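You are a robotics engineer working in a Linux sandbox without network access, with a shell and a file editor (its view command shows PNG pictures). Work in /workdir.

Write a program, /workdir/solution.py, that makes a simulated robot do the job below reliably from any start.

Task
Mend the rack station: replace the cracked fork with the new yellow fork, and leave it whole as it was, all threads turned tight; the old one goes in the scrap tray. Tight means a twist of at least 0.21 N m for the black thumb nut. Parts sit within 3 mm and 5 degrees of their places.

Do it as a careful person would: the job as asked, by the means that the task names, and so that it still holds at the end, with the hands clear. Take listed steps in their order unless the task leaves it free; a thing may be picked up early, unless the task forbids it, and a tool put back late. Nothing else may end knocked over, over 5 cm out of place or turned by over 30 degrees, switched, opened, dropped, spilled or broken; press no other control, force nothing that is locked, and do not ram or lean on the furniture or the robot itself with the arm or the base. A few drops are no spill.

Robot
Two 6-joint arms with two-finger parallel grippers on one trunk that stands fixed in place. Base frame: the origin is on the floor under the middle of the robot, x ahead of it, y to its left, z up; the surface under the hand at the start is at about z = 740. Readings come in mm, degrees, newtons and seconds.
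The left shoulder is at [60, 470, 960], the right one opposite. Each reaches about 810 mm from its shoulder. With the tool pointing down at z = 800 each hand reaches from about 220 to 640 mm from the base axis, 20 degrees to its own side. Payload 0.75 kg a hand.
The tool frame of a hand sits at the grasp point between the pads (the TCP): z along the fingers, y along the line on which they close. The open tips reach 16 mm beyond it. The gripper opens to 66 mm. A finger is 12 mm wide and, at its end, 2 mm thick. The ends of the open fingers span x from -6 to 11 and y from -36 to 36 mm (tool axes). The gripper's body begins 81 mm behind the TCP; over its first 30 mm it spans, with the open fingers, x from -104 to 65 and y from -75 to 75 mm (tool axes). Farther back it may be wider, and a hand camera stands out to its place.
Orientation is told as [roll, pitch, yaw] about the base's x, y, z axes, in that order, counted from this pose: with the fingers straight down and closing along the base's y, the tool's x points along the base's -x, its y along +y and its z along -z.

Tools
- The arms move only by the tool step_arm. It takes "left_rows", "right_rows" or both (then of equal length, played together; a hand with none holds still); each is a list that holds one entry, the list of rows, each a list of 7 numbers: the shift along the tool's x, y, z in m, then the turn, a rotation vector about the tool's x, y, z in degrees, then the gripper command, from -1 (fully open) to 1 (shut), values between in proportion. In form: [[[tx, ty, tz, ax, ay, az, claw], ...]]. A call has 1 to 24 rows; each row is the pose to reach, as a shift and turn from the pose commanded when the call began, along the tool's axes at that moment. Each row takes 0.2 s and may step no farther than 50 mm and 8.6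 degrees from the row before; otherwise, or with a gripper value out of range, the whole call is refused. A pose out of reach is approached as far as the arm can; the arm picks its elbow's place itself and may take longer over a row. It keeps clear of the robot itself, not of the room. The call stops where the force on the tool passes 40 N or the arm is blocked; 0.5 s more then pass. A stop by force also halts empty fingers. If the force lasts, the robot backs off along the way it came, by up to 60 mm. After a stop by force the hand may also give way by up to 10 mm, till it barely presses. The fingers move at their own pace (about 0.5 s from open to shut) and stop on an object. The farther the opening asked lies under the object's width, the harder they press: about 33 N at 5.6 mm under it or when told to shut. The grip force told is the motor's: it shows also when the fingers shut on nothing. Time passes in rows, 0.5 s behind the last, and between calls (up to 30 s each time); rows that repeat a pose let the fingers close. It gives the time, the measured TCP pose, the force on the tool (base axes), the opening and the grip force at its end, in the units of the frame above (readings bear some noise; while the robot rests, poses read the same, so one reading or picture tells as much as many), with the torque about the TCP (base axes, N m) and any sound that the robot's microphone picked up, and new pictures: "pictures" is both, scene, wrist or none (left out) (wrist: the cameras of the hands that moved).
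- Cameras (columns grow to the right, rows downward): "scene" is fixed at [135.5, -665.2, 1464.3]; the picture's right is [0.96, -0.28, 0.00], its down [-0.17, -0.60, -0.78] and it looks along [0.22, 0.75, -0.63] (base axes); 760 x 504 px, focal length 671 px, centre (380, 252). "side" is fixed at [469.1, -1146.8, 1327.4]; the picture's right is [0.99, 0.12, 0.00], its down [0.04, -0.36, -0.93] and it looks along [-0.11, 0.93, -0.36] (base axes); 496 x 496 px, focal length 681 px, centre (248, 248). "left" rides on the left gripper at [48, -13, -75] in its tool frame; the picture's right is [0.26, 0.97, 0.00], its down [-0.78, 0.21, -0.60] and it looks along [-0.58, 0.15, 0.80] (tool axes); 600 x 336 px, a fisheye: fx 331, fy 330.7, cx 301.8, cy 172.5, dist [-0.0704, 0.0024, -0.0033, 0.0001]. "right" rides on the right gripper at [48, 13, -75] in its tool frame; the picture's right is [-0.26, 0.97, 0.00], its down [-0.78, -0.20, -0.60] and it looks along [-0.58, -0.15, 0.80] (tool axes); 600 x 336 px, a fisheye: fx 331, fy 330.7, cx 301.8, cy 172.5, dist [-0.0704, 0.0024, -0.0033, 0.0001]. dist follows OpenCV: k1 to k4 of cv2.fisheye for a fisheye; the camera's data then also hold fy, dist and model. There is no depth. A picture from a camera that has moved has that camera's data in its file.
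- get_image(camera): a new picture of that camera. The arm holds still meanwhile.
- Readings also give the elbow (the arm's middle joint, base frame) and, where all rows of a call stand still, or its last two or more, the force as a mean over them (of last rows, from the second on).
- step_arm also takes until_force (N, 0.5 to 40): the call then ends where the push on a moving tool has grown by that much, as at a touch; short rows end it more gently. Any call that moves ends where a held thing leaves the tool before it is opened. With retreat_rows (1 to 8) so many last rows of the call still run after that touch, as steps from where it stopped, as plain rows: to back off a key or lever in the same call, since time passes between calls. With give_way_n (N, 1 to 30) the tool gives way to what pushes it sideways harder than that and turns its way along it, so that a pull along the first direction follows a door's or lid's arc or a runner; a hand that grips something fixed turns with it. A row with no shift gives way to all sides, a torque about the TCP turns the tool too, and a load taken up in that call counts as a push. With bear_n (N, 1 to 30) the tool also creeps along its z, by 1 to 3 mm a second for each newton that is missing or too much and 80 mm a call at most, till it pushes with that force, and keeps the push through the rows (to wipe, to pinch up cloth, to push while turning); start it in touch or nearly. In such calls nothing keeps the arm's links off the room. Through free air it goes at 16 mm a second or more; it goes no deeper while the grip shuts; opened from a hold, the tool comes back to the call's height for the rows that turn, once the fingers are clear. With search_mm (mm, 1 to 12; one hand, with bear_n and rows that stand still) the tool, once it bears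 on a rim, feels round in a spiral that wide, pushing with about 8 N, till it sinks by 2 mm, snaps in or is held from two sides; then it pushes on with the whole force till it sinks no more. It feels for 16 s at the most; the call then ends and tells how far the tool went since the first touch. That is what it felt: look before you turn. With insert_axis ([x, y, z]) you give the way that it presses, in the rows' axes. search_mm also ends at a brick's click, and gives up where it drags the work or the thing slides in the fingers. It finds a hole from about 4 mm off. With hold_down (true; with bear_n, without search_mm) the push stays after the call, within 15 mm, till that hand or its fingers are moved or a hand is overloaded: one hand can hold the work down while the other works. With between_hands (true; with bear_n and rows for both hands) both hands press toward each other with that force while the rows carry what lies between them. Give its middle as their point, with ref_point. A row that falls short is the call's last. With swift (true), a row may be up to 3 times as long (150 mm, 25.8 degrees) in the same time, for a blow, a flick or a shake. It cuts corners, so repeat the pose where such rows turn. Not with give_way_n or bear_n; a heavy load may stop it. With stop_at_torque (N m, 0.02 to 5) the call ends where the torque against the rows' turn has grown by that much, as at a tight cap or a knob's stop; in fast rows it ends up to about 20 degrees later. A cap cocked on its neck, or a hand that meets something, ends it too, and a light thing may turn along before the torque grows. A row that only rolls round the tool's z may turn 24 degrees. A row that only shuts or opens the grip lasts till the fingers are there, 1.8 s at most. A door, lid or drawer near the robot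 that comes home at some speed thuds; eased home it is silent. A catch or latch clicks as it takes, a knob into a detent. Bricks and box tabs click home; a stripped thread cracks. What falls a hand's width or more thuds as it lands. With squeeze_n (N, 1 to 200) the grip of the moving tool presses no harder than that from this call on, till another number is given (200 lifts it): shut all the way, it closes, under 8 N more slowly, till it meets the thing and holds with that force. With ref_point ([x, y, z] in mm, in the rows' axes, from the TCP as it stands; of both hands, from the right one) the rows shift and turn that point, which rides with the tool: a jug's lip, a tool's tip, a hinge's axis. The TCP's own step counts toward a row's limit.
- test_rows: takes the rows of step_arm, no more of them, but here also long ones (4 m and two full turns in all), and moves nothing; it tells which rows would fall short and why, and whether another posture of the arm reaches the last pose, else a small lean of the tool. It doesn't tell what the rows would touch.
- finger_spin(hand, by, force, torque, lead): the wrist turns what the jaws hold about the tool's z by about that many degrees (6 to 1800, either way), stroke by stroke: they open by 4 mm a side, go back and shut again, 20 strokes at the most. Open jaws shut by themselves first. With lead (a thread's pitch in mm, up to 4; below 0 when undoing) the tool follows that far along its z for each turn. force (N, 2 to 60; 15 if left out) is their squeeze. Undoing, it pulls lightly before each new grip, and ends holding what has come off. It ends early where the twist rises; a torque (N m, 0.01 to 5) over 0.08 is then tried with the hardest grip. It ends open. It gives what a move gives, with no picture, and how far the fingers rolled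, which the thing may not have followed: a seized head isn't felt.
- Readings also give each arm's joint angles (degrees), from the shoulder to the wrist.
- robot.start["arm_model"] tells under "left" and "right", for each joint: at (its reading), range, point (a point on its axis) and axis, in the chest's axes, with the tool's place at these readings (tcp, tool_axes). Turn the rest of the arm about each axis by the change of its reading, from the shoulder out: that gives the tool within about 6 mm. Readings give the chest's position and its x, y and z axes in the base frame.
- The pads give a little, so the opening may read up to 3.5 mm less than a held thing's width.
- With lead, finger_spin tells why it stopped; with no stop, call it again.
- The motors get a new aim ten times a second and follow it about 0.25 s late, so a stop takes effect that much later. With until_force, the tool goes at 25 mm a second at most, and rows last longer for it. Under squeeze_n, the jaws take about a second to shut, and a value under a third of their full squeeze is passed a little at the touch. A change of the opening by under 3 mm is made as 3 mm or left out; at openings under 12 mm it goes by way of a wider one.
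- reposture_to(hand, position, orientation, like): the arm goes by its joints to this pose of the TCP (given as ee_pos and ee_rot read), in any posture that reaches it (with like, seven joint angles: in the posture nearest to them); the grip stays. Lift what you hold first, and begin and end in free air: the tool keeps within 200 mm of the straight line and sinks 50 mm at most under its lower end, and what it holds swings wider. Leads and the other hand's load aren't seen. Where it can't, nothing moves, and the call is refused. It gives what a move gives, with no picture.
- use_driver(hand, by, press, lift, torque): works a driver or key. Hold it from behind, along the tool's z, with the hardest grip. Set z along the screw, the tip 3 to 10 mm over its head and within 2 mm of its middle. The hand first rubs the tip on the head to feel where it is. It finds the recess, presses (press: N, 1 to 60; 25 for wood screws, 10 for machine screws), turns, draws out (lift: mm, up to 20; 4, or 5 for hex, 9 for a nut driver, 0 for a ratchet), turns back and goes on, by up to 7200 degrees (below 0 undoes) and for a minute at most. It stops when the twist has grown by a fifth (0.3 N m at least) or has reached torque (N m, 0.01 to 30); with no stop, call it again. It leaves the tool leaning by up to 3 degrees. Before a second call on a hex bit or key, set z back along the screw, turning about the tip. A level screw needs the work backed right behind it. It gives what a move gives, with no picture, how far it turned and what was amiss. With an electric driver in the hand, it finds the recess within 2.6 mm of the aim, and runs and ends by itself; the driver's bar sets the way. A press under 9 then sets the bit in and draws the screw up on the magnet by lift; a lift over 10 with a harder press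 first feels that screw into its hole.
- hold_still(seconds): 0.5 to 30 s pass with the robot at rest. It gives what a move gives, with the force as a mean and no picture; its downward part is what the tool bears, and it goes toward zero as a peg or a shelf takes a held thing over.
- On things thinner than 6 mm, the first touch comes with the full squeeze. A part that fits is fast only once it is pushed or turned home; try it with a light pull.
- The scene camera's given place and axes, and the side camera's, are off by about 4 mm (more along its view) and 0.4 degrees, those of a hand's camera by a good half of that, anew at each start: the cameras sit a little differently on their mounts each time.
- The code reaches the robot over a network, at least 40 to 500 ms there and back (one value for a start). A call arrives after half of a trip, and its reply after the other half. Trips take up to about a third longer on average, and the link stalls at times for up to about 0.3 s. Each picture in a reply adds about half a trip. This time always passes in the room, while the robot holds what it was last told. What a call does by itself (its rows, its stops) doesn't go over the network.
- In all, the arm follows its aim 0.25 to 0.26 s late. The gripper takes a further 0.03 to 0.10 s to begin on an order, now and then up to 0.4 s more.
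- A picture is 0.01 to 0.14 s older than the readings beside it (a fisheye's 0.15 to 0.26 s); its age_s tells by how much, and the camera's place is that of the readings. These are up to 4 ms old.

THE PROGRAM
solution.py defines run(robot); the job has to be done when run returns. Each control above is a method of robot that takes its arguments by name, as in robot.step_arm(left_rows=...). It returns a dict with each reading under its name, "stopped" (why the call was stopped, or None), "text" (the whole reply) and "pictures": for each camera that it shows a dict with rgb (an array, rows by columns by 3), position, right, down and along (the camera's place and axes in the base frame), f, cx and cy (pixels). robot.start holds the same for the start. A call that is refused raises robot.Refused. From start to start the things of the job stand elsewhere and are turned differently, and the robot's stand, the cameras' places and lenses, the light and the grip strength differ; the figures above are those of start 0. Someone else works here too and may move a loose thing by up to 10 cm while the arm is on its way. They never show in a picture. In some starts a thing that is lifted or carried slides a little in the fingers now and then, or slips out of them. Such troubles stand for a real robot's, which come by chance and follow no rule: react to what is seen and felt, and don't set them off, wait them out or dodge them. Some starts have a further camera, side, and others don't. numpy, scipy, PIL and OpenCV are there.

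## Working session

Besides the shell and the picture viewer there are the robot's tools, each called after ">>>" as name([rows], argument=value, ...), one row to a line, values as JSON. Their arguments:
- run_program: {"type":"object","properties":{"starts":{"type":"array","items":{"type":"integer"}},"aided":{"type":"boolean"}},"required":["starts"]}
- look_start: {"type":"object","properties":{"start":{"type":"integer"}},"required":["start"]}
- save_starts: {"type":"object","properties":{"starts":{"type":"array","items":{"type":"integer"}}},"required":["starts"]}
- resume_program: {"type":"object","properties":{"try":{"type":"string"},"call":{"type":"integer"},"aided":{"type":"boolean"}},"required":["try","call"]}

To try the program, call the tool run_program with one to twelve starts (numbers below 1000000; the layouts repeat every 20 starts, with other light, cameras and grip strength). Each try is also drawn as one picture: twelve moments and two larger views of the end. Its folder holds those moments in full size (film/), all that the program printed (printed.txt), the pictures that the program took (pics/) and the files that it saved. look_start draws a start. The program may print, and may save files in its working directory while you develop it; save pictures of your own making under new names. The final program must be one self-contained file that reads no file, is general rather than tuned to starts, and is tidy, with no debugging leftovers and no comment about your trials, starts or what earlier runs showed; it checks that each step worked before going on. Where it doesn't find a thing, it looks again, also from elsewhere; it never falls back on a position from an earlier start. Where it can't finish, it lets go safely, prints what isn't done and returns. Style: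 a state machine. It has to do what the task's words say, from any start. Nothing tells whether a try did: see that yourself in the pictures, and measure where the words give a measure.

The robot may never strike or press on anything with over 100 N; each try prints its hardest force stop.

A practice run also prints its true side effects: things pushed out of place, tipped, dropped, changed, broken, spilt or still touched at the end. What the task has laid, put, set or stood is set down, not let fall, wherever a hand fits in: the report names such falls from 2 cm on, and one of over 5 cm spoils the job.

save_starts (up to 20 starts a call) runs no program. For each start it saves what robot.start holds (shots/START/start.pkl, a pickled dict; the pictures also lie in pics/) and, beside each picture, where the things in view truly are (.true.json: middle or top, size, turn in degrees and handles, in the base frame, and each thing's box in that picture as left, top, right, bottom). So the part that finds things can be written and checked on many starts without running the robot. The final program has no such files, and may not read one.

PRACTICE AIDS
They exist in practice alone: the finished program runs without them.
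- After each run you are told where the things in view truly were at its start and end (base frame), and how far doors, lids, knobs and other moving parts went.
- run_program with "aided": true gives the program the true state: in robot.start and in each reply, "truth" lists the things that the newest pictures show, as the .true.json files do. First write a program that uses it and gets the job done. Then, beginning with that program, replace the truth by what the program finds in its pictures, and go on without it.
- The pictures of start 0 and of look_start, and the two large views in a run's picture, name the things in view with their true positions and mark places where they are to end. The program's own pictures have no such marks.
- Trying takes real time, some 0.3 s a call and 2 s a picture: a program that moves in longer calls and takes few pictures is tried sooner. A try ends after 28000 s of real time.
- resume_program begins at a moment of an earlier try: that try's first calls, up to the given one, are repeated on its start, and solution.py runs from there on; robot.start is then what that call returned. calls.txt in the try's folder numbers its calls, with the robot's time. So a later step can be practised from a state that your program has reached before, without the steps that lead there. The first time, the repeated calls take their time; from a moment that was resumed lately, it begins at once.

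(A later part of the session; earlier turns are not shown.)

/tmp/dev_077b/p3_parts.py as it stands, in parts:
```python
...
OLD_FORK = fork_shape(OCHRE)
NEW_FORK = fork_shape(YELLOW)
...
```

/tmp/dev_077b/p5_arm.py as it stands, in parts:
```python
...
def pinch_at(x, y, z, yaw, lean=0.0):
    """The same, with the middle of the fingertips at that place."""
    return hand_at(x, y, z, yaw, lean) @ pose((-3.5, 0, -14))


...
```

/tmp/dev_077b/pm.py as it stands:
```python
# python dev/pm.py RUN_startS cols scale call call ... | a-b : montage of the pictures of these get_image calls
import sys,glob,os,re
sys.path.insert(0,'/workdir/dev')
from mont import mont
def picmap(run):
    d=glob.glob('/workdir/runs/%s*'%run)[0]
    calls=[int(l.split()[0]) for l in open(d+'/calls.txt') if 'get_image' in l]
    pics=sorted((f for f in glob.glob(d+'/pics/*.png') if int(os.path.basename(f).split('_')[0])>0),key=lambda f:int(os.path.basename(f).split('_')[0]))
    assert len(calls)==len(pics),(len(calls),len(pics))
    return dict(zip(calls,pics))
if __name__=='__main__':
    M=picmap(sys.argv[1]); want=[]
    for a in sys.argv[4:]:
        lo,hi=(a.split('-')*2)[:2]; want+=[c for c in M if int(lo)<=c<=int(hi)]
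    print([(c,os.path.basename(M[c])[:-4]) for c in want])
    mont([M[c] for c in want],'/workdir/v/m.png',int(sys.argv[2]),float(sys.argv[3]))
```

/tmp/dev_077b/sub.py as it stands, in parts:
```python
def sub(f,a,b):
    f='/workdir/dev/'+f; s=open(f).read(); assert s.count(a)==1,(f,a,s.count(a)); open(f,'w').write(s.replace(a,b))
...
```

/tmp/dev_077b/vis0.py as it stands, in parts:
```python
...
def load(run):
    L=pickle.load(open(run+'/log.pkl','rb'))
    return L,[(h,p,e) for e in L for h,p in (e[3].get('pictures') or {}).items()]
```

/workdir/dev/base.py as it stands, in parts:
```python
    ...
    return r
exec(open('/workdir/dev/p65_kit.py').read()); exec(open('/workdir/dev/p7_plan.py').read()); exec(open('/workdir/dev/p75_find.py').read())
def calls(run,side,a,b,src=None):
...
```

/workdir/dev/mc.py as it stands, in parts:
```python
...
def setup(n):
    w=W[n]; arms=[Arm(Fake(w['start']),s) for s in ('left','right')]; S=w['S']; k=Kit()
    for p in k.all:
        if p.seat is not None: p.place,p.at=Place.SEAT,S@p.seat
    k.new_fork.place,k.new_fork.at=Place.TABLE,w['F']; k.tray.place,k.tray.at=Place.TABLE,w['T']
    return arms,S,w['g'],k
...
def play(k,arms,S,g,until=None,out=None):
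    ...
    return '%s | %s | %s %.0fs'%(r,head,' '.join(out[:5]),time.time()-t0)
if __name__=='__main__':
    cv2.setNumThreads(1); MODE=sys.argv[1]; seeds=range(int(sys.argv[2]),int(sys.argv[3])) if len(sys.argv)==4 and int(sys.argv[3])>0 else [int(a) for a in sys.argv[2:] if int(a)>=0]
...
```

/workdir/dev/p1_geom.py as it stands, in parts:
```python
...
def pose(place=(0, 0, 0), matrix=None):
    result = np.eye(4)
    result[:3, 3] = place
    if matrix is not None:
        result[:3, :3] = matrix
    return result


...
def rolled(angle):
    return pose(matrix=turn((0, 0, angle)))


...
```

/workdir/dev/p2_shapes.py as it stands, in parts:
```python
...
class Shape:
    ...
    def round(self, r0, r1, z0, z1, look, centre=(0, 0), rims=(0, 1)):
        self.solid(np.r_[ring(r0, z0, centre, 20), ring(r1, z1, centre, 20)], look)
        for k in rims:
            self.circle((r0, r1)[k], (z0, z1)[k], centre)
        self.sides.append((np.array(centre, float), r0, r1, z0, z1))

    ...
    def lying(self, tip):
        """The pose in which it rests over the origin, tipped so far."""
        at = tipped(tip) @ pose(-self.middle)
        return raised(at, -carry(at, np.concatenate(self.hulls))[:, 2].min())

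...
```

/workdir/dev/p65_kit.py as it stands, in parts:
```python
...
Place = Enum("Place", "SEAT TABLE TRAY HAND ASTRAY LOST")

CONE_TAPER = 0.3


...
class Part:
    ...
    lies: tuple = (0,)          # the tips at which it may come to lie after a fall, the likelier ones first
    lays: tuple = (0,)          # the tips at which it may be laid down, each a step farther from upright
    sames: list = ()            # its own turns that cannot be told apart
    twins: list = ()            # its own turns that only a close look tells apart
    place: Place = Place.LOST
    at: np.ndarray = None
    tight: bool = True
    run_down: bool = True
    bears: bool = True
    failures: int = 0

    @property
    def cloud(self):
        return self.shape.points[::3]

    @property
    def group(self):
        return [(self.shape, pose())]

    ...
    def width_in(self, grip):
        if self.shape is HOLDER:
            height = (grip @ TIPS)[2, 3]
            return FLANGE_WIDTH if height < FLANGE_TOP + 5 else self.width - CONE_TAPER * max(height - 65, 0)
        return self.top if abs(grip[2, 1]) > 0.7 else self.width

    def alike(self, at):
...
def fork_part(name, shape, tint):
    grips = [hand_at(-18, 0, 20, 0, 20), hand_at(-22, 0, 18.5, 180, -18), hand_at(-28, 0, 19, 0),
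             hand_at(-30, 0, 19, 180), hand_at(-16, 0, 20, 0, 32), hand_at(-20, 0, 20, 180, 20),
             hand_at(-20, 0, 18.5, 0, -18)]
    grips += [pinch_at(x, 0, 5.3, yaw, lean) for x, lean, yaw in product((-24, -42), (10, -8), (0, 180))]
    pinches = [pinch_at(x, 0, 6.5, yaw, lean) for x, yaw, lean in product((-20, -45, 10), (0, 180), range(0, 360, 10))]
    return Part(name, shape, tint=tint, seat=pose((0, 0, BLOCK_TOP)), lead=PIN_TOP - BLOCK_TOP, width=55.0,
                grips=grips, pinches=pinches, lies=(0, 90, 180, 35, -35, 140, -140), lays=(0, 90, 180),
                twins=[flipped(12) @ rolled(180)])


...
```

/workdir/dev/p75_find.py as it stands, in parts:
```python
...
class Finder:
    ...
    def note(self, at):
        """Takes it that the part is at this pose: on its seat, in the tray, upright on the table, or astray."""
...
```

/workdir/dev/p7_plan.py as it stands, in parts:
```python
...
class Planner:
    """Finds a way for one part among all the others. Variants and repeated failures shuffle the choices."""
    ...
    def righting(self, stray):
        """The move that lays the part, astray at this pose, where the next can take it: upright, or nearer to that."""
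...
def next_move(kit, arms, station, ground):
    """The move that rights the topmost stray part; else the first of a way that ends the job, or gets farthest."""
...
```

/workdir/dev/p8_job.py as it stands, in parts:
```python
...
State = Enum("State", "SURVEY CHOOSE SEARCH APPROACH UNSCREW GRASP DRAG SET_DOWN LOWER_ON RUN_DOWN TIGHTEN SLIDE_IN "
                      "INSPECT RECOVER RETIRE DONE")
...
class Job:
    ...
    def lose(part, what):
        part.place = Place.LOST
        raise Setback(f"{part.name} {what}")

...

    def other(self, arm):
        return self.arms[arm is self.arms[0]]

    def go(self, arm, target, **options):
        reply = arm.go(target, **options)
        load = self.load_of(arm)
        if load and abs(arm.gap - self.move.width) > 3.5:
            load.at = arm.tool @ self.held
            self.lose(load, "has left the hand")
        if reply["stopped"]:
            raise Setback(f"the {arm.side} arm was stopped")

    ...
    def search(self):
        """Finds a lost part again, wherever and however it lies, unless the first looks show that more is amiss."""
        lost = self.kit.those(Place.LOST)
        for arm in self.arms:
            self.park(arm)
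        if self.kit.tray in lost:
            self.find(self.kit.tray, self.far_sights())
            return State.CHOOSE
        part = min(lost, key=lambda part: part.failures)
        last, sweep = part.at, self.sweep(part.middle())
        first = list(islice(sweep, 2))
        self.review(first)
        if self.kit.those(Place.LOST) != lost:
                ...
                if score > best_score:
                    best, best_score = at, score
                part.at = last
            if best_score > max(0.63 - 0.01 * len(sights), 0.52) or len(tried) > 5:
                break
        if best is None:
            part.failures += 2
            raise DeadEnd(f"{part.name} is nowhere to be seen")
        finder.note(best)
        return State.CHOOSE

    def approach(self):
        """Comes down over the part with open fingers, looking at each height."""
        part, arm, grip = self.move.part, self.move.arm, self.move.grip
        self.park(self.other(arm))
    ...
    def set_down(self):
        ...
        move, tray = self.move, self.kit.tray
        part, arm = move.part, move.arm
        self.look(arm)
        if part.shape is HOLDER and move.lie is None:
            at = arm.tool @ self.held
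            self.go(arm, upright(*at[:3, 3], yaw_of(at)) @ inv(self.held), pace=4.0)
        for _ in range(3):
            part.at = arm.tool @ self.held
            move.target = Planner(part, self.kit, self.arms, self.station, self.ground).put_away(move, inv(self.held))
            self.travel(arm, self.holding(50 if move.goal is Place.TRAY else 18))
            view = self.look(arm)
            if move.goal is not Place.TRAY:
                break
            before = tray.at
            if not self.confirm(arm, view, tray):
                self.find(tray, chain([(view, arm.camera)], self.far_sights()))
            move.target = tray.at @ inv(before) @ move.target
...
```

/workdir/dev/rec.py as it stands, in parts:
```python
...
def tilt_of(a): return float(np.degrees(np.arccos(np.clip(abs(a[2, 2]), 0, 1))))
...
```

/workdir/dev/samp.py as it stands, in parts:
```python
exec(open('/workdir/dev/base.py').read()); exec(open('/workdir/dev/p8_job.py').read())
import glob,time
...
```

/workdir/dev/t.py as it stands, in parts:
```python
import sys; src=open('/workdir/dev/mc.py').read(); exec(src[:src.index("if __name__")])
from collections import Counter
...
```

>>> run_program(starts=[140,141,142,143,144,145,146,147,148,149], aided=false)

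```text
start 140: the program ran to its end; ended at 1598 s after 750 calls; force stops 0; side effects: none; picture: runs/096_start140/film.png
truly, at the start (base frame, mm): yellow fork middle [335.0, 98.0, 747.0], turned 46.0 degrees; clamp bar middle [455.0, -10.0, 830.0], turned -90.0 degrees; empty tool holder middle [395.0, -10.0, 831.0], turned -90.0 degrees; black thumb nut middle [455.0, 38.0, 845.0], turned -90.0 degrees; black thumb nut middle [455.0, -58.0, 845.0], turned -90.0 degrees; cracked fork middle [425.0, -10.0, 817.0], turned -90.0 degrees; fork scrap top [440.0, -210.0, 744.0], turned -90.0 degrees; scrap tray middle [440.0, -210.0, 752.0], turned -90.0 degrees; rack station leaflet middle [637.0, -10.0, 873.0], turned -90.0 degrees; flange disc middle [355.0, -380.0, 744.0], turned -90.0 degrees; long sanding strip middle [460.0, -380.0, 763.0], turned 0.0 degrees; long sanding strip middle [460.0, -418.0, 763.0], turned 0.0 degrees; flange disc middle [355.0, -470.0, 744.0], turned -90.0 degrees; long sanding strip middle [460.0, -456.0, 763.0], turned 0.0 degrees
truly, at the end (base frame, mm): yellow fork middle [425.0, -10.0, 817.0], turned -90.0 degrees; clamp bar middle [455.0, -11.0, 830.0], turned -90.0 degrees; empty tool holder middle [396.0, -10.0, 831.0], turned -91.0 degrees; black thumb nut middle [455.0, 38.0, 845.0], turned -59.0 degrees; black thumb nut middle [455.0, -58.0, 845.0], turned -70.0 degrees; cracked fork middle [442.0, -207.0, 751.0], turned -91.0 degrees; fork scrap top [440.0, -210.0, 744.0], turned -90.0 degrees; flange disc middle [355.0, -380.0, 744.0], turned -90.0 degrees; flange disc middle [355.0, -470.0, 744.0], turned -90.0 degrees; long sanding strip middle [460.0, -380.0, 763.0], turned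 0.0 degrees; long sanding strip middle [460.0, -418.0, 763.0], turned 0.0 degrees; long sanding strip middle [460.0, -456.0, 763.0], turned 0.0 degrees; slotted hub middle [345.0, -560.0, 758.0], turned -90.0 degrees; scrap tray middle [440.0, -210.0, 752.0], turned -90.0 degrees; long sanding strip middle [460.0, -494.0, 763.0], turned 0.0 degrees; long strip rack middle [460.0, -475.0, 747.0], turned -90.0 degrees
grasp: the yellow fork has left the hand

start 141: the program ran to its end; ended at 1329 s after 713 calls; force stops 0; side effects: none; picture: runs/096_start141/film.png
truly, at the start (base frame, mm): yellow fork middle [364.0, 124.0, 747.0], turned 131.0 degrees; clamp bar middle [455.0, -10.0, 830.0], turned -90.0 degrees; empty tool holder middle [395.0, -10.0, 831.0], turned -90.0 degrees; black thumb nut middle [455.0, 38.0, 845.0], turned -90.0 degrees; black thumb nut middle [455.0, -58.0, 845.0], turned -90.0 degrees; cracked fork middle [425.0, -10.0, 817.0], turned -90.0 degrees; fork scrap top [440.0, -210.0, 744.0], turned -90.0 degrees; scrap tray middle [440.0, -210.0, 752.0], turned -90.0 degrees; rack station leaflet middle [637.0, -10.0, 873.0], turned -90.0 degrees; flange disc middle [355.0, -380.0, 744.0], turned -90.0 degrees; long sanding strip middle [460.0, -380.0, 763.0], turned 0.0 degrees
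truly, at the end (base frame, mm): yellow fork middle [425.0, -11.0, 817.0], turned -90.0 degrees; clamp bar middle [455.0, -11.0, 830.0], turned -90.0 degrees; empty tool holder middle [396.0, -10.0, 831.0], turned -90.0 degrees; black thumb nut middle [455.0, 38.0, 845.0], turned -61.0 degrees; black thumb nut middle [455.0, -58.0, 845.0], turned -49.0 degrees; cracked fork middle [439.0, -210.0, 751.0], turned -89.0 degrees; fork scrap top [440.0, -210.0, 744.0], turned -90.0 degrees; flange disc middle [355.0, -380.0, 744.0], turned -90.0 degrees; flange disc middle [355.0, -470.0, 744.0], turned -90.0 degrees; long sanding strip middle [460.0, -380.0, 763.0], turned 0.0 degrees; long sanding strip middle [460.0, -418.0, 763.0], turned 0.0 degrees; slotted hub middle [345.0, -560.0, 758.0], turned -90.0 degrees; scrap tray middle [440.0, -210.0, 752.0], turned -90.0 degrees; long sanding strip middle [460.0, -456.0, 763.0], turned 0.0 degrees; long sanding strip middle [460.0, -494.0, 763.0], turned 0.0 degrees; long strip rack middle [460.0, -475.0, 747.0], turned -90.0 degrees

start 142: the program ran to its end; ended at 625 s after 286 calls; force stops 0; side effects: fork cracked was dropped, not set down; picture: runs/096_start142/film.png
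truly, at the start (base frame, mm): yellow fork middle [291.0, -58.0, 747.0], turned -166.0 degrees; clamp bar middle [455.0, 40.0, 830.0], turned -90.0 degrees; empty tool holder middle [395.0, 40.0, 831.0], turned -90.0 degrees; black thumb nut middle [455.0, 88.0, 845.0], turned -90.0 degrees; black thumb nut middle [455.0, -8.0, 845.0], turned -90.0 degrees; cracked fork middle [425.0, 40.0, 817.0], turned -90.0 degrees; fork scrap top [440.0, -160.0, 744.0], turned -90.0 degrees; scrap tray middle [440.0, -160.0, 752.0], turned -90.0 degrees; long sanding strip middle [460.0, -330.0, 763.0], turned 0.0 degrees; flange disc middle [355.0, -330.0, 744.0], turned -90.0 degrees; long sanding strip middle [460.0, -368.0, 763.0], turned 0.0 degrees; long sanding strip middle [460.0, -406.0, 763.0], turned 0.0 degrees; flange disc middle [355.0, -420.0, 744.0], turned -90.0 degrees; long strip rack middle [460.0, -425.0, 747.0], turned -90.0 degrees; long sanding strip middle [460.0, -444.0, 763.0], turned 0.0 degrees; rack station leaflet middle [638.0, 57.0, 873.0], turned -90.0 degrees
truly, at the end (base frame, mm): yellow fork middle [291.0, -58.0, 747.0], turned -166.0 degrees; clamp bar middle [455.0, 205.0, 746.0], turned -45.0 degrees; empty tool holder middle [288.0, 294.0, 802.0], turned -90.0 degrees; black thumb nut middle [410.0, 159.0, 749.0], turned -59.0 degrees; black thumb nut middle [304.0, -167.0, 749.0], turned 87.0 degrees; cracked fork middle [430.0, -74.0, 747.0], turned -91.0 degrees; fork scrap top [440.0, -162.0, 744.0], turned -91.0 degrees; flange disc middle [355.0, -330.0, 744.0], turned -90.0 degrees; flange disc middle [355.0, -420.0, 744.0], turned -90.0 degrees; slotted hub middle [345.0, -510.0, 758.0], turned -90.0 degrees; long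 sanding strip middle [460.0, -330.0, 763.0], turned 0.0 degrees; long sanding strip middle [460.0, -368.0, 763.0], turned 0.0 degrees; long sanding strip middle [460.0, -406.0, 763.0], turned 0.0 degrees; long sanding strip middle [460.0, -444.0, 763.0], turned 0.0 degrees; long strip rack middle [460.0, -425.0, 747.0], turned -90.0 degrees; long sanding strip middle [460.0, -482.0, 763.0], turned 0.0 degrees
set_down: the cracked fork has left the hand
choose: no hand can move the cracked fork
choose: no hand can move the cracked fork
choose: no hand can move the cracked fork
not done: the cracked fork is not in the scrap tray
not done: the yellow fork is not on its seat
not done: the clamp bar is not on its seat
not done: the left nut is not on its seat
not done: the right nut is not on its seat
not done: the tool holder is not on its seat
not done: the right nut is not tight
not done: the left nut is not tight

start 143: the program ran to its end; ended at 1531 s after 772 calls; force stops 0; side effects: none; picture: runs/096_start143/film.png
truly, at the start (base frame, mm): yellow fork middle [359.0, 84.0, 747.0], turned -91.0 degrees; clamp bar middle [455.0, -60.0, 830.0], turned -90.0 degrees; empty tool holder middle [395.0, -60.0, 831.0], turned -90.0 degrees; black thumb nut middle [455.0, -12.0, 845.0], turned -90.0 degrees; black thumb nut middle [455.0, -108.0, 845.0], turned -90.0 degrees; cracked fork middle [425.0, -60.0, 817.0], turned -90.0 degrees; fork scrap top [440.0, -260.0, 744.0], turned -90.0 degrees; scrap tray middle [440.0, -260.0, 752.0], turned -90.0 degrees; rack station leaflet middle [637.0, -60.0, 873.0], turned -90.0 degrees; flange disc middle [355.0, -430.0, 744.0], turned -90.0 degrees; long sanding strip middle [460.0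, -430.0, 763.0], turned 0.0 degrees; long sanding strip middle [460.0, -468.0, 763.0], turned 0.0 degrees; long sanding strip middle [460.0, -506.0, 763.0], turned 0.0 degrees; flange disc middle [355.0, -520.0, 744.0], turned -90.0 degrees
truly, at the end (base frame, mm): yellow fork middle [426.0, -60.0, 817.0], turned -90.0 degrees; clamp bar middle [456.0, -60.0, 830.0], turned -90.0 degrees; empty tool holder middle [396.0, -59.0, 831.0], turned -90.0 degrees; black thumb nut middle [455.0, -12.0, 846.0], turned -10.0 degrees; black thumb nut middle [455.0, -108.0, 845.0], turned -58.0 degrees; cracked fork middle [441.0, -262.0, 751.0], turned -92.0 degrees; fork scrap top [442.0, -263.0, 744.0], turned -90.0 degrees; flange disc middle [355.0, -430.0, 744.0], turned -90.0 degrees; scrap tray middle [442.0, -263.0, 752.0], turned -90.0 degrees; flange disc middle [355.0, -520.0, 744.0], turned -90.0 degrees; long sanding strip middle [460.0, -430.0, 763.0], turned 0.0 degrees; long sanding strip middle [460.0, -468.0, 763.0], turned 0.0 degrees; long sanding strip middle [460.0, -506.0, 763.0], turned 0.0 degrees; slotted hub middle [345.0, -610.0, 758.0], turned -90.0 degrees; long sanding strip middle [460.0, -544.0, 763.0], turned 0.0 degrees; long strip rack middle [460.0, -525.0, 747.0], turned -90.0 degrees

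start 144: the program ran to its end; ended at 1522 s after 791 calls; force stops 0; side effects: none; picture: runs/096_start144/film.png
truly, at the start (base frame, mm): yellow fork middle [355.0, 196.0, 747.0], turned 100.0 degrees; clamp bar middle [405.0, -10.0, 830.0], turned -90.0 degrees; empty tool holder middle [345.0, -10.0, 831.0], turned -90.0 degrees; black thumb nut middle [405.0, 38.0, 845.0], turned -90.0 degrees; black thumb nut middle [405.0, -58.0, 845.0], turned -90.0 degrees; cracked fork middle [375.0, -10.0, 817.0], turned -90.0 degrees; fork scrap top [390.0, -210.0, 744.0], turned -90.0 degrees; scrap tray middle [390.0, -210.0, 752.0], turned -90.0 degrees; rack station leaflet middle [587.0, -10.0, 873.0], turned -90.0 degrees; long sanding strip middle [410.0, -380.0, 763.0], turned 0.0 degrees; flange disc middle [305.0, -380.0, 744.0], turned -90.0 degrees; long sanding strip middle [410.0, -418.0, 763.0], turned 0.0 degrees; long sanding strip middle [410.0, -456.0, 763.0], turned 0.0 degrees; flange disc middle [305.0, -470.0, 744.0], turned -90.0 degrees; long strip rack middle [410.0, -475.0, 747.0], turned -90.0 degrees; long sanding strip middle [410.0, -494.0, 763.0], turned 0.0 degrees
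truly, at the end (base frame, mm): yellow fork middle [375.0, -10.0, 817.0], turned -90.0 degrees; clamp bar middle [406.0, -11.0, 830.0], turned -90.0 degrees; empty tool holder middle [345.0, -10.0, 831.0], turned -90.0 degrees; black thumb nut middle [405.0, 38.0, 845.0], turned -166.0 degrees; black thumb nut middle [405.0, -58.0, 845.0], turned -56.0 degrees; cracked fork middle [391.0, -209.0, 751.0], turned -91.0 degrees; fork scrap top [390.0, -210.0, 744.0], turned -90.0 degrees; flange disc middle [305.0, -380.0, 744.0], turned -90.0 degrees; flange disc middle [305.0, -470.0, 744.0], turned -90.0 degrees; long sanding strip middle [410.0, -380.0, 763.0], turned 0.0 degrees; long sanding strip middle [410.0, -418.0, 763.0], turned 0.0 degrees; long sanding strip middle [410.0, -456.0, 763.0], turned 0.0 degrees; scrap tray middle [390.0, -210.0, 752.0], turned -90.0 degrees; slotted hub middle [295.0, -560.0, 758.0], turned -90.0 degrees; long sanding strip middle [410.0, -494.0, 763.0], turned 0.0 degrees; long strip rack middle [410.0, -475.0, 747.0], turned -90.0 degrees

start 145: the program ran to its end; ended at 1351 s after 695 calls; force stops 0; side effects: none; picture: runs/096_start145/film.png
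truly, at the start (base frame, mm): yellow fork middle [348.0, 30.0, 747.0], turned -92.0 degrees; clamp bar middle [455.0, -60.0, 830.0], turned -90.0 degrees; empty tool holder middle [395.0, -60.0, 831.0], turned -90.0 degrees; black thumb nut middle [455.0, -12.0, 845.0], turned -90.0 degrees; black thumb nut middle [455.0, -108.0, 845.0], turned -90.0 degrees; cracked fork middle [425.0, -60.0, 817.0], turned -90.0 degrees; fork scrap top [440.0, -260.0, 744.0], turned -90.0 degrees; scrap tray middle [440.0, -260.0, 752.0], turned -90.0 degrees; flange disc middle [355.0, -430.0, 744.0], turned -90.0 degrees; long sanding strip middle [460.0, -430.0, 763.0], turned 0.0 degrees; rack station leaflet middle [637.0, -60.0, 873.0], turned -90.0 degrees
truly, at the end (base frame, mm): yellow fork middle [425.0, -60.0, 817.0], turned -90.0 degrees; clamp bar middle [456.0, -61.0, 830.0], turned -90.0 degrees; empty tool holder middle [395.0, -60.0, 831.0], turned -90.0 degrees; black thumb nut middle [455.0, -12.0, 845.0], turned 57.0 degrees; black thumb nut middle [455.0, -108.0, 845.0], turned -10.0 degrees; cracked fork middle [440.0, -260.0, 751.0], turned -93.0 degrees; fork scrap top [440.0, -260.0, 744.0], turned -90.0 degrees; flange disc middle [355.0, -430.0, 744.0], turned -90.0 degrees; scrap tray middle [440.0, -260.0, 752.0], turned -90.0 degrees; flange disc middle [355.0, -520.0, 744.0], turned -90.0 degrees; long sanding strip middle [460.0, -430.0, 763.0], turned 0.0 degrees; long sanding strip middle [460.0, -468.0, 763.0], turned 0.0 degrees; long sanding strip middle [460.0, -506.0, 763.0], turned 0.0 degrees; slotted hub middle [345.0, -610.0, 758.0], turned -90.0 degrees; long sanding strip middle [460.0, -544.0, 763.0], turned 0.0 degrees;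 long strip rack middle [460.0, -525.0, 747.0], turned -90.0 degrees

start 146: the program ran to its end; ended at 1432 s after 771 calls; force stops 0; side effects: none; picture: runs/096_start146/film.png
truly, at the start (base frame, mm): yellow fork middle [417.0, 292.0, 747.0], turned -12.0 degrees; clamp bar middle [455.0, 90.0, 830.0], turned -90.0 degrees; empty tool holder middle [395.0, 90.0, 831.0], turned -90.0 degrees; black thumb nut middle [455.0, 138.0, 845.0], turned -90.0 degrees; black thumb nut middle [455.0, 42.0, 845.0], turned -90.0 degrees; cracked fork middle [425.0, 90.0, 817.0], turned -90.0 degrees; fork scrap top [440.0, -110.0, 744.0], turned -90.0 degrees; scrap tray middle [440.0, -110.0, 752.0], turned -90.0 degrees; flange disc middle [355.0, -280.0, 744.0], turned -90.0 degrees; rack station leaflet middle [637.0, 90.0, 873.0], turned -90.0 degrees; long sanding strip middle [460.0, -280.0, 763.0], turned 0.0 degrees; long sanding strip middle [460.0, -318.0, 763.0], turned 0.0 degrees; long sanding strip middle [460.0, -356.0, 763.0], turned 0.0 degrees; flange disc middle [355.0, -370.0, 744.0], turned -90.0 degrees; long strip rack middle [460.0, -375.0, 747.0], turned -90.0 degrees; long sanding strip middle [460.0, -394.0, 763.0], turned 0.0 degrees
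truly, at the end (base frame, mm): yellow fork middle [425.0, 90.0, 817.0], turned -90.0 degrees; clamp bar middle [456.0, 90.0, 830.0], turned -90.0 degrees; empty tool holder middle [396.0, 90.0, 831.0], turned -91.0 degrees; black thumb nut middle [455.0, 138.0, 845.0], turned -129.0 degrees; black thumb nut middle [455.0, 42.0, 845.0], turned -26.0 degrees; cracked fork middle [439.0, -110.0, 751.0], turned -90.0 degrees; fork scrap top [440.0, -110.0, 744.0], turned -90.0 degrees; flange disc middle [355.0, -370.0, 744.0], turned -90.0 degrees; flange disc middle [355.0, -280.0, 744.0], turned -90.0 degrees; slotted hub middle [345.0, -460.0, 758.0], turned -90.0 degrees; long sanding strip middle [460.0, -318.0, 763.0], turned 0.0 degrees; long sanding strip middle [460.0, -356.0, 763.0], turned 0.0 degrees; long sanding strip middle [460.0, -280.0, 763.0], turned 0.0 degrees; long sanding strip middle [460.0, -394.0, 763.0], turned 0.0 degrees; long strip rack middle [460.0, -375.0, 747.0], turned -90.0 degrees; long sanding strip middle [460.0, -432.0, 763.0], turned 0.0 degrees

start 147: the program ran to its end; ended at 1473 s after 778 calls; force stops 0; side effects: none; picture: runs/096_start147/film.png
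truly, at the start (base frame, mm): yellow fork middle [398.0, 127.0, 747.0], turned -159.0 degrees; clamp bar middle [455.0, -60.0, 830.0], turned -90.0 degrees; empty tool holder middle [395.0, -60.0, 831.0], turned -90.0 degrees; black thumb nut middle [455.0, -12.0, 845.0], turned -90.0 degrees; black thumb nut middle [455.0, -108.0, 845.0], turned -90.0 degrees; cracked fork middle [425.0, -60.0, 817.0], turned -90.0 degrees; fork scrap top [351.0, -102.0, 744.0], turned -177.0 degrees; scrap tray middle [351.0, -102.0, 752.0], turned -177.0 degrees; rack station leaflet middle [606.0, -107.0, 873.0], turned -89.0 degrees; flange disc middle [355.0, -430.0, 744.0], turned -90.0 degrees; long sanding strip middle [460.0, -430.0, 763.0], turned 0.0 degrees; long sanding strip middle [460.0, -468.0, 763.0], turned 0.0 degrees
truly, at the end (base frame, mm): yellow fork middle [425.0, -61.0, 817.0], turned -90.0 degrees; clamp bar middle [456.0, -59.0, 830.0], turned -90.0 degrees; empty tool holder middle [396.0, -61.0, 831.0], turned -90.0 degrees; black thumb nut middle [455.0, -12.0, 846.0], turned 101.0 degrees; black thumb nut middle [455.0, -108.0, 845.0], turned -93.0 degrees; cracked fork middle [351.0, -94.0, 751.0], turned -165.0 degrees; fork scrap top [351.0, -102.0, 744.0], turned -177.0 degrees; flange disc middle [355.0, -430.0, 744.0], turned -90.0 degrees; flange disc middle [355.0, -520.0, 744.0], turned -90.0 degrees; long sanding strip middle [460.0, -430.0, 763.0], turned 0.0 degrees; long sanding strip middle [460.0, -468.0, 763.0], turned 0.0 degrees; long sanding strip middle [460.0, -506.0, 763.0], turned 0.0 degrees; scrap tray middle [351.0, -102.0, 752.0], turned -177.0 degrees; slotted hub middle [345.0, -610.0, 758.0], turned -90.0 degrees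; long sanding strip middle [460.0, -544.0, 763.0], turned 0.0 degrees; long strip rack middle [460.0, -525.0, 747.0], turned -90.0 degrees

start 148: the program ran to its end; ended at 1570 s after 748 calls; force stops 0; side effects: none; picture: runs/096_start148/film.png
truly, at the start (base frame, mm): yellow fork middle [399.0, 42.0, 747.0], turned -124.0 degrees; clamp bar middle [405.0, -110.0, 830.0], turned -90.0 degrees; empty tool holder middle [345.0, -110.0, 831.0], turned -90.0 degrees; black thumb nut middle [405.0, -62.0, 845.0], turned -90.0 degrees; black thumb nut middle [405.0, -158.0, 845.0], turned -90.0 degrees; cracked fork middle [375.0, -110.0, 817.0], turned -90.0 degrees; fork scrap top [390.0, -310.0, 744.0], turned -90.0 degrees; scrap tray middle [390.0, -310.0, 752.0], turned -90.0 degrees; long sanding strip middle [410.0, -480.0, 763.0], turned 0.0 degrees; long sanding strip middle [410.0, -518.0, 763.0], turned 0.0 degrees; flange disc middle [305.0, -480.0, 744.0], turned -90.0 degrees; long sanding strip middle [410.0, -556.0, 763.0], turned 0.0 degrees; rack station leaflet middle [587.0, -110.0, 873.0], turned -90.0 degrees; long strip rack middle [410.0, -575.0, 747.0], turned -90.0 degrees; long sanding strip middle [410.0, -594.0, 763.0], turned 0.0 degrees; flange disc middle [305.0, -570.0, 744.0], turned -90.0 degrees
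truly, at the end (base frame, mm): yellow fork middle [375.0, -110.0, 817.0], turned -90.0 degrees; clamp bar middle [405.0, -111.0, 830.0], turned -90.0 degrees; empty tool holder middle [346.0, -110.0, 831.0], turned -90.0 degrees; black thumb nut middle [405.0, -62.0, 845.0], turned -50.0 degrees; black thumb nut middle [405.0, -158.0, 845.0], turned -53.0 degrees; cracked fork middle [388.0, -310.0, 751.0], turned -92.0 degrees; fork scrap top [390.0, -310.0, 744.0], turned -90.0 degrees; scrap tray middle [390.0, -310.0, 752.0], turned -90.0 degrees; flange disc middle [305.0, -480.0, 744.0], turned -90.0 degrees; long sanding strip middle [410.0, -480.0, 763.0], turned 0.0 degrees; long sanding strip middle [410.0, -518.0, 763.0], turned 0.0 degrees; flange disc middle [305.0, -570.0, 744.0], turned -90.0 degrees; long sanding strip middle [410.0, -556.0, 763.0], turned 0.0 degrees; long strip rack middle [410.0, -575.0, 747.0], turned -90.0 degrees; long sanding strip middle [410.0, -594.0, 763.0], turned 0.0 degrees; slotted hub middle [295.0, -660.0, 758.0], turned -90.0 degrees

start 149: the program ran to its end; ended at 1518 s after 720 calls; force stops 0; side effects: none; picture: runs/096_start149/film.png
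truly, at the start (base frame, mm): yellow fork middle [360.0, 143.0, 747.0], turned -91.0 degrees; clamp bar middle [405.0, -10.0, 830.0], turned -90.0 degrees; empty tool holder middle [345.0, -10.0, 831.0], turned -90.0 degrees; black thumb nut middle [405.0, 38.0, 845.0], turned -90.0 degrees; black thumb nut middle [405.0, -58.0, 845.0], turned -90.0 degrees; cracked fork middle [375.0, -10.0, 817.0], turned -90.0 degrees; fork scrap top [390.0, -210.0, 744.0], turned -90.0 degrees; scrap tray middle [390.0, -210.0, 752.0], turned -90.0 degrees; rack station leaflet middle [587.0, -10.0, 873.0], turned -90.0 degrees; flange disc middle [305.0, -380.0, 744.0], turned -90.0 degrees; long sanding strip middle [410.0, -380.0, 763.0], turned 0.0 degrees
truly, at the end (base frame, mm): yellow fork middle [375.0, -11.0, 817.0], turned -90.0 degrees; clamp bar middle [406.0, -11.0, 830.0], turned -90.0 degrees; empty tool holder middle [345.0, -10.0, 831.0], turned -90.0 degrees; black thumb nut middle [405.0, 38.0, 845.0], turned -38.0 degrees; black thumb nut middle [405.0, -58.0, 845.0], turned -43.0 degrees; cracked fork middle [388.0, -209.0, 751.0], turned -91.0 degrees; fork scrap top [390.0, -210.0, 744.0], turned -90.0 degrees; flange disc middle [305.0, -380.0, 744.0], turned -90.0 degrees; long sanding strip middle [410.0, -380.0, 763.0], turned 0.0 degrees; flange disc middle [305.0, -470.0, 744.0], turned -90.0 degrees; long sanding strip middle [410.0, -418.0, 763.0], turned 0.0 degrees; scrap tray middle [390.0, -210.0, 752.0], turned -90.0 degrees; long sanding strip middle [410.0, -456.0, 763.0], turned 0.0 degrees; slotted hub middle [295.0, -560.0, 758.0], turned -90.0 degrees; long sanding strip middle [410.0, -494.0, 763.0], turned 0.0 degrees; long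 strip rack middle [410.0, -475.0, 747.0], turned -90.0 degrees
```

```bash
cd /workdir; sed -n '/^def fork_shape/,/^def bar_shape/p' dev/p3_parts.py; sed -n 30,44p dev/p3_parts.py; sed -n '/def note/,$p' dev/p75_find.py; python dev/pm.py 096_start142 3 0.7 255-290
```

```text
def fork_shape(look):
    """Origin on the underside, between the two holes."""
    shape = Shape()
    shape.box(-23.8, 22, -28, 28, 0, 14, look)
    for side in (-1, 1):
        arc = [(SLOT_X + 18.5 * np.cos(a), side * 18.5 * np.sin(a)) for a in np.radians(np.linspace(0, 90, 7))]
        prong = [(-73, side * 18.5), (-82, side * 21.6), (-82, side * 26), (-76.2, side * 28)]
        for z in (0, 10):
            shape.outline(arc + prong + [(-23.8, side * 28)], z, closed=False)
        shape.prism([arc[-1], *prong, (SLOT_X, side * 28)], 0, 10, look, edges=False)
        for a, b in zip(arc[::2], arc[2::2]):
            shape.prism([a, b, (b[0], side * 28), (-23.8, side * 28), (-23.8, a[1])], 0, 10, look, edges=False)
        for z in (-0.06, 14):
            shape.spot(3.2, z, (0, side * PIN_Y), DARK_STEEL)
    return shape


def bar_shape():
# The station's frame: origin on the table under the block's middle, the fork reaching out along -x.
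BLOCK_TOP = 70.0
BAR_SEAT = 84.0
NUT_SEAT = 96.0
STUD_TOP = 110.5
PIN_TOP = 80.0
STUD_Y = 48.0
PIN_Y = 14.0
SLOT_X = -60.0
HOLDER_SEAT = 28.0
FLANGE_TOP, FLANGE_WIDTH = 55.0, 44.5
TRAY_FLOOR = 4.0
LEAFLET_RIDGE, LEAFLET_SIDE, LEAFLET_HEIGHT = 134.0, 210.0, 265.0
TABLE_Z = 740.0

    def note(self, at):
        """Takes it that the part is at this pose: on its seat, in the tray, upright on the table, or astray."""
        part = self.part
        at = part.alike(at)
        off, slack = between(self.seat, at), 2.5 if part.shape is HOLDER else 4.5
        level = at[2, 2] > np.cos(np.radians(8))
        in_tray = np.all(np.abs(carry(inv(self.kit.tray.at) @ at, part.cloud)[:, :2]) < (92, 62))
        part.tight = part.shape is not NUT
        if (level and np.linalg.norm(off[:2]) < slack and -6 < off[2] < part.rest + 3
                and (not part.period or abs(off[5]) < 1.5 * slack)):
            part.run_down = off[2] < 2.5
            part.place, part.at = Place.SEAT, raised(self.seat, min(off[2], part.rest) if abs(off[2]) > 2.5 else 0)
        elif in_tray:
            part.place, part.at = Place.TRAY if part.shape is OLD_FORK else Place.ASTRAY, at
        elif level and abs(at[2, 3] - TABLE_Z) < 2.5:
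            part.place, part.at = Place.TABLE, upright(*at[:2, 3], TABLE_Z, yaw_of(at))
        else:
            part.place, part.at = Place.ASTRAY, at


[(256, '295_right'), (258, '297_right'), (261, '300_right'), (263, '302_right'), (271, '311_right'), (273, '313_right'), (278, '319_right'), (283, '324_right'), (285, '326_right')]
```

View /workdir/v/m.png

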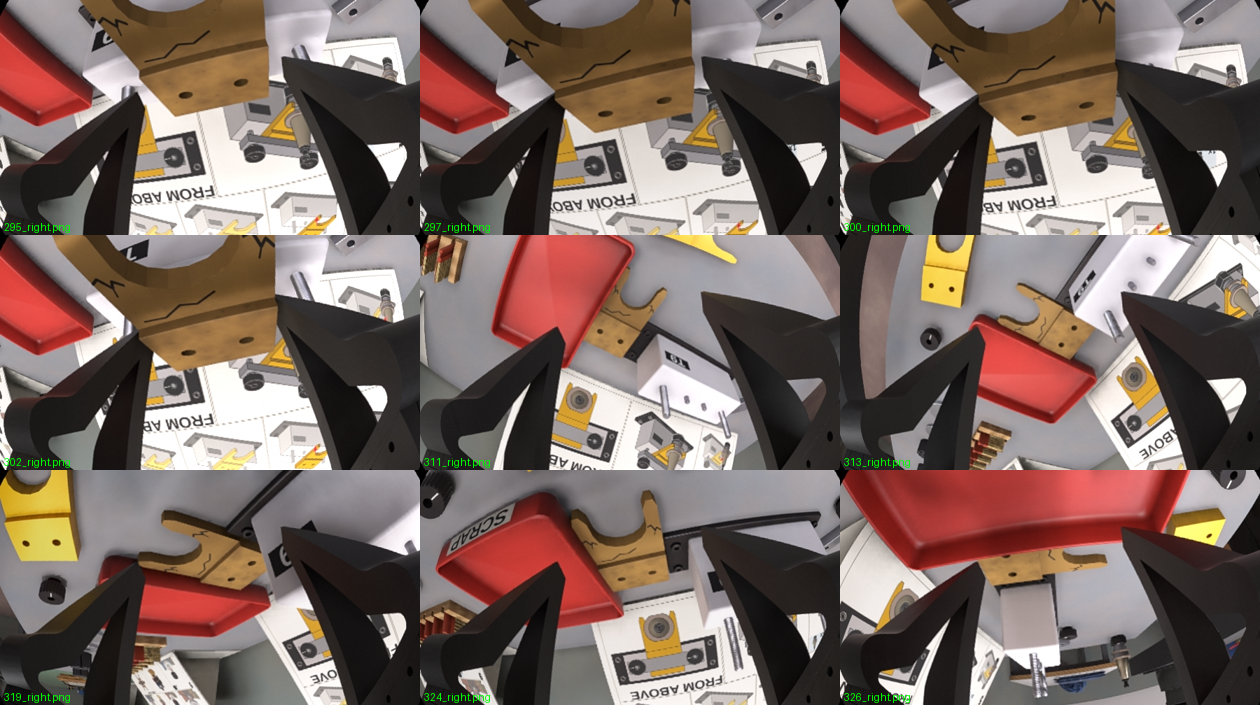

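```bash
cd /workdir && cp -r dev /tmp/dev_084 && python - <<'E'
exec(open('dev/sub.py').read())
sub('p65_kit.py','CONE_TAPER = 0.3','CONE_TAPER = 0.3\nPRONG_X, PRONG_Y, PRONG_WIDTH = -66.0, 23.2, 9.0')
sub('p65_kit.py','''        return self.top if abs(grip[2, 1]) > 0.7 else self.width
''','''        if self.shape in (OLD_FORK, NEW_FORK) and abs(grip[1, 3]) > PRONG_Y / 2:
            return PRONG_WIDTH
        return self.top if abs(grip[2, 1]) > 0.7 else self.width
''')
sub('p65_kit.py','''(0, 180), range(0, 360, 10))]
''','''(0, 180), range(0, 360, 10))]
    pinches += [pinch_at(PRONG_X, side * PRONG_Y, z, yaw, face + lean) for (z, face), lean, side, yaw
                in product(((5.3, 0), (6.5, 180)), (0, 15, -15, 30), (1, -1), (0, 180))]
''')
sub('p65_kit.py','''    bears: bool = True
''','''    bears: bool = True
    fallen: bool = False
''')
sub('p8_job.py','''            load.at = arm.tool @ self.held
            self.lose(load''','''            load.at, load.fallen = arm.tool @ self.held, True
            self.lose(load''')
sub('p8_job.py','''        finder.note(best)
        return State.CHOOSE
''','''        finder.note(best)
        if part.place is Place.TRAY and part.fallen and self.planner(part).righting(part.at):
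            part.place = Place.ASTRAY
        part.fallen = False
        return State.CHOOSE
''')
sub('p8_job.py','''Planner(part, self.kit, self.arms, self.station, self.ground).put_away''','''self.planner(part).put_away''')
sub('p8_job.py','''    def other(self, arm):
''','''    def planner(self, part):
        return Planner(part, self.kit, self.arms, self.station, self.ground)

    def other(self, arm):
''')
sub('p8_job.py','''        """Finds a lost part again, wherever and however it lies, unless the first looks show that more is amiss."""''','''        """Finds a lost part again, wherever and however it lies, unless the first looks show that more is amiss.

        A fork that has fallen into the tray is taken up and laid down properly, if a hand fits in.
        """''')
E
cat > /tmp/n12.py <<'E'
import sys; src=open('/workdir/dev/mc.py').read(); exec(src[:src.index("if __name__")])
cv2.setNumThreads(1)
def one(c):
    n,x,y,yaw,tip=c
    arms,S,g,k=setup(n); play(k,arms,S,g,lambda m:m.part is k.old_fork); p=k.old_fork
    p.at=S@pose((x,y,4*(y<-150)))@rolled(yaw)@p.shape.lying(tip); p.place=Place.ASTRAY if tip or y<-150 else Place.TABLE; out=[]
    try:
        m=next_move(k,arms,S,g); s='%s w%.0f open %.0f lean %.0f'%(m.part.name[4:],m.width,m.opening,tilt_of(m.start@m.grip))
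        play(k,arms,S,g,out=out); r='ok'
    except DeadEnd as e: r='DEAD '+str(e); s=''
    return c,S[:2,3].round(),s,r,' '.join(out[:2])
C=[(n,x,-114,0,0) for n in (2,4,6,8,14) for x in (-25,-5)]+[(2,-25,-114,0,180),(4,-25,-114,0,180),(2,-25,-114,180,0),(2,-25,-176,0,0),(4,-25,-224,0,0),(2,-25,-200,0,180)]
for r in Pool(2).imap(one,C): print(r,flush=True)
E
grep -n "def lying" -A6 dev/p2_shapes.py; time python /tmp/n12.py
```

```text
90:    def lying(self, tip):
91-        """The pose in which it rests over the origin, tipped so far."""
92-        at = tipped(tip) @ pose(-self.middle)
93-        return raised(at, -carry(at, np.concatenate(self.hulls))[:, 2].min())
94-
95-    def edges_from(self, eye):
96-        """All edge points and their directions, with the outlines of round sides as seen from eye."""
((2, -25, -114, 0, 0), array([453.,  41.]), 'cracked fork w9 open 20 lean 15', 'ok', 'crR(-19,-199)/0 yeL')
((2, -5, -114, 0, 0), array([453.,  41.]), 'cracked fork w9 open 17 lean 15', 'ok', 'crR(-19,-199)/0 yeL')
((4, -25, -114, 0, 0), array([407.,  -3.]), 'cracked fork w55 open 63 lean 8', 'ok', 'crR(-18,-199) yeL')
((4, -5, -114, 0, 0), array([407.,  -3.]), 'cracked fork w9 open 20 lean 15', 'ok', 'crR(-18,-199)/0 yeL')
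((6, -25, -114, 0, 0), array([461.,  89.]), 'cracked fork w9 open 20 lean 15', 'ok', 'crR(-18,-199)/0 yeL')
((6, -5, -114, 0, 0), array([461.,  89.]), 'cracked fork w9 open 17 lean 15', 'ok', 'crR(-18,-199)/0 yeL')
((8, -25, -114, 0, 0), array([ 406., -114.]), 'cracked fork w9 open 20 lean 0', 'ok', 'crR(-19,-200)/0 yeL(-104,120)')
((8, -5, -114, 0, 0), array([ 406., -114.]), 'cracked fork w9 open 17 lean 15', 'ok', 'crR(-19,-200)/0 yeL(-104,120)')
((14, -25, -114, 0, 0), array([ 496., -120.]), 'cracked fork w55 open 63 lean 8', 'ok', 'crR(-19,-200) yeL(-134,75)')
((14, -5, -114, 0, 0), array([ 496., -120.]), 'cracked fork w9 open 17 lean 0', 'ok', 'crR(-19,-200)/0 yeL(-134,75)')
((2, -25, -114, 0, 180), array([453.,  41.]), '', 'DEAD no hand can move the cracked fork', '')
((4, -25, -114, 0, 180), array([407.,  -3.]), 'cracked fork w55 open 63 lean 0', 'ok', 'crR(-18,-199)/180 yeL')
((2, -25, -114, 180, 0), array([453.,  41.]), '', 'DEAD no hand can move the cracked fork', '')
((2, -25, -176, 0, 0), array([453.,  41.]), 'cracked fork w9 open 20 lean 0', 'ok', 'crR(-19,-199)/0 yeL')
((4, -25, -224, 0, 0), array([407.,  -3.]), 'cracked fork w9 open 20 lean 0', 'ok', 'crR(-18,-199)/0 yeL')
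((2, -25, -200, 0, 180), array([453.,  41.]), 'cracked fork w55 open 66 lean 0', 'ok', 'crR(-19,-199)/180 yeL')
real	2m56.811s
user	4m45.216s
sys	0m1.812s
```

>>> save_starts(starts=[140,141,142,143,144,145,146,147,148,149])

```text
shots/140: start.pkl, pics/000_scene.true.json, pics/000_right.true.json, pics/000_left.true.json, pics/000_side.true.json
shots/141: start.pkl, pics/000_scene.true.json, pics/000_right.true.json, pics/000_left.true.json, pics/000_side.true.json
shots/142: start.pkl, pics/000_scene.true.json, pics/000_right.true.json, pics/000_left.true.json, pics/000_side.true.json
shots/143: start.pkl, pics/000_scene.true.json, pics/000_right.true.json, pics/000_left.true.json, pics/000_side.true.json
shots/144: start.pkl, pics/000_scene.true.json, pics/000_right.true.json, pics/000_left.true.json, pics/000_side.true.json
shots/145: start.pkl, pics/000_scene.true.json, pics/000_right.true.json, pics/000_left.true.json, pics/000_side.true.json
shots/146: start.pkl, pics/000_scene.true.json, pics/000_right.true.json, pics/000_left.true.json, pics/000_side.true.json
shots/147: start.pkl, pics/000_scene.true.json, pics/000_right.true.json, pics/000_left.true.json, pics/000_side.true.json
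shots/148: start.pkl, pics/000_scene.true.json, pics/000_right.true.json, pics/000_left.true.json, pics/000_side.true.json
shots/149: start.pkl, pics/000_scene.true.json, pics/000_right.true.json, pics/000_left.true.json, pics/000_side.true.json
```

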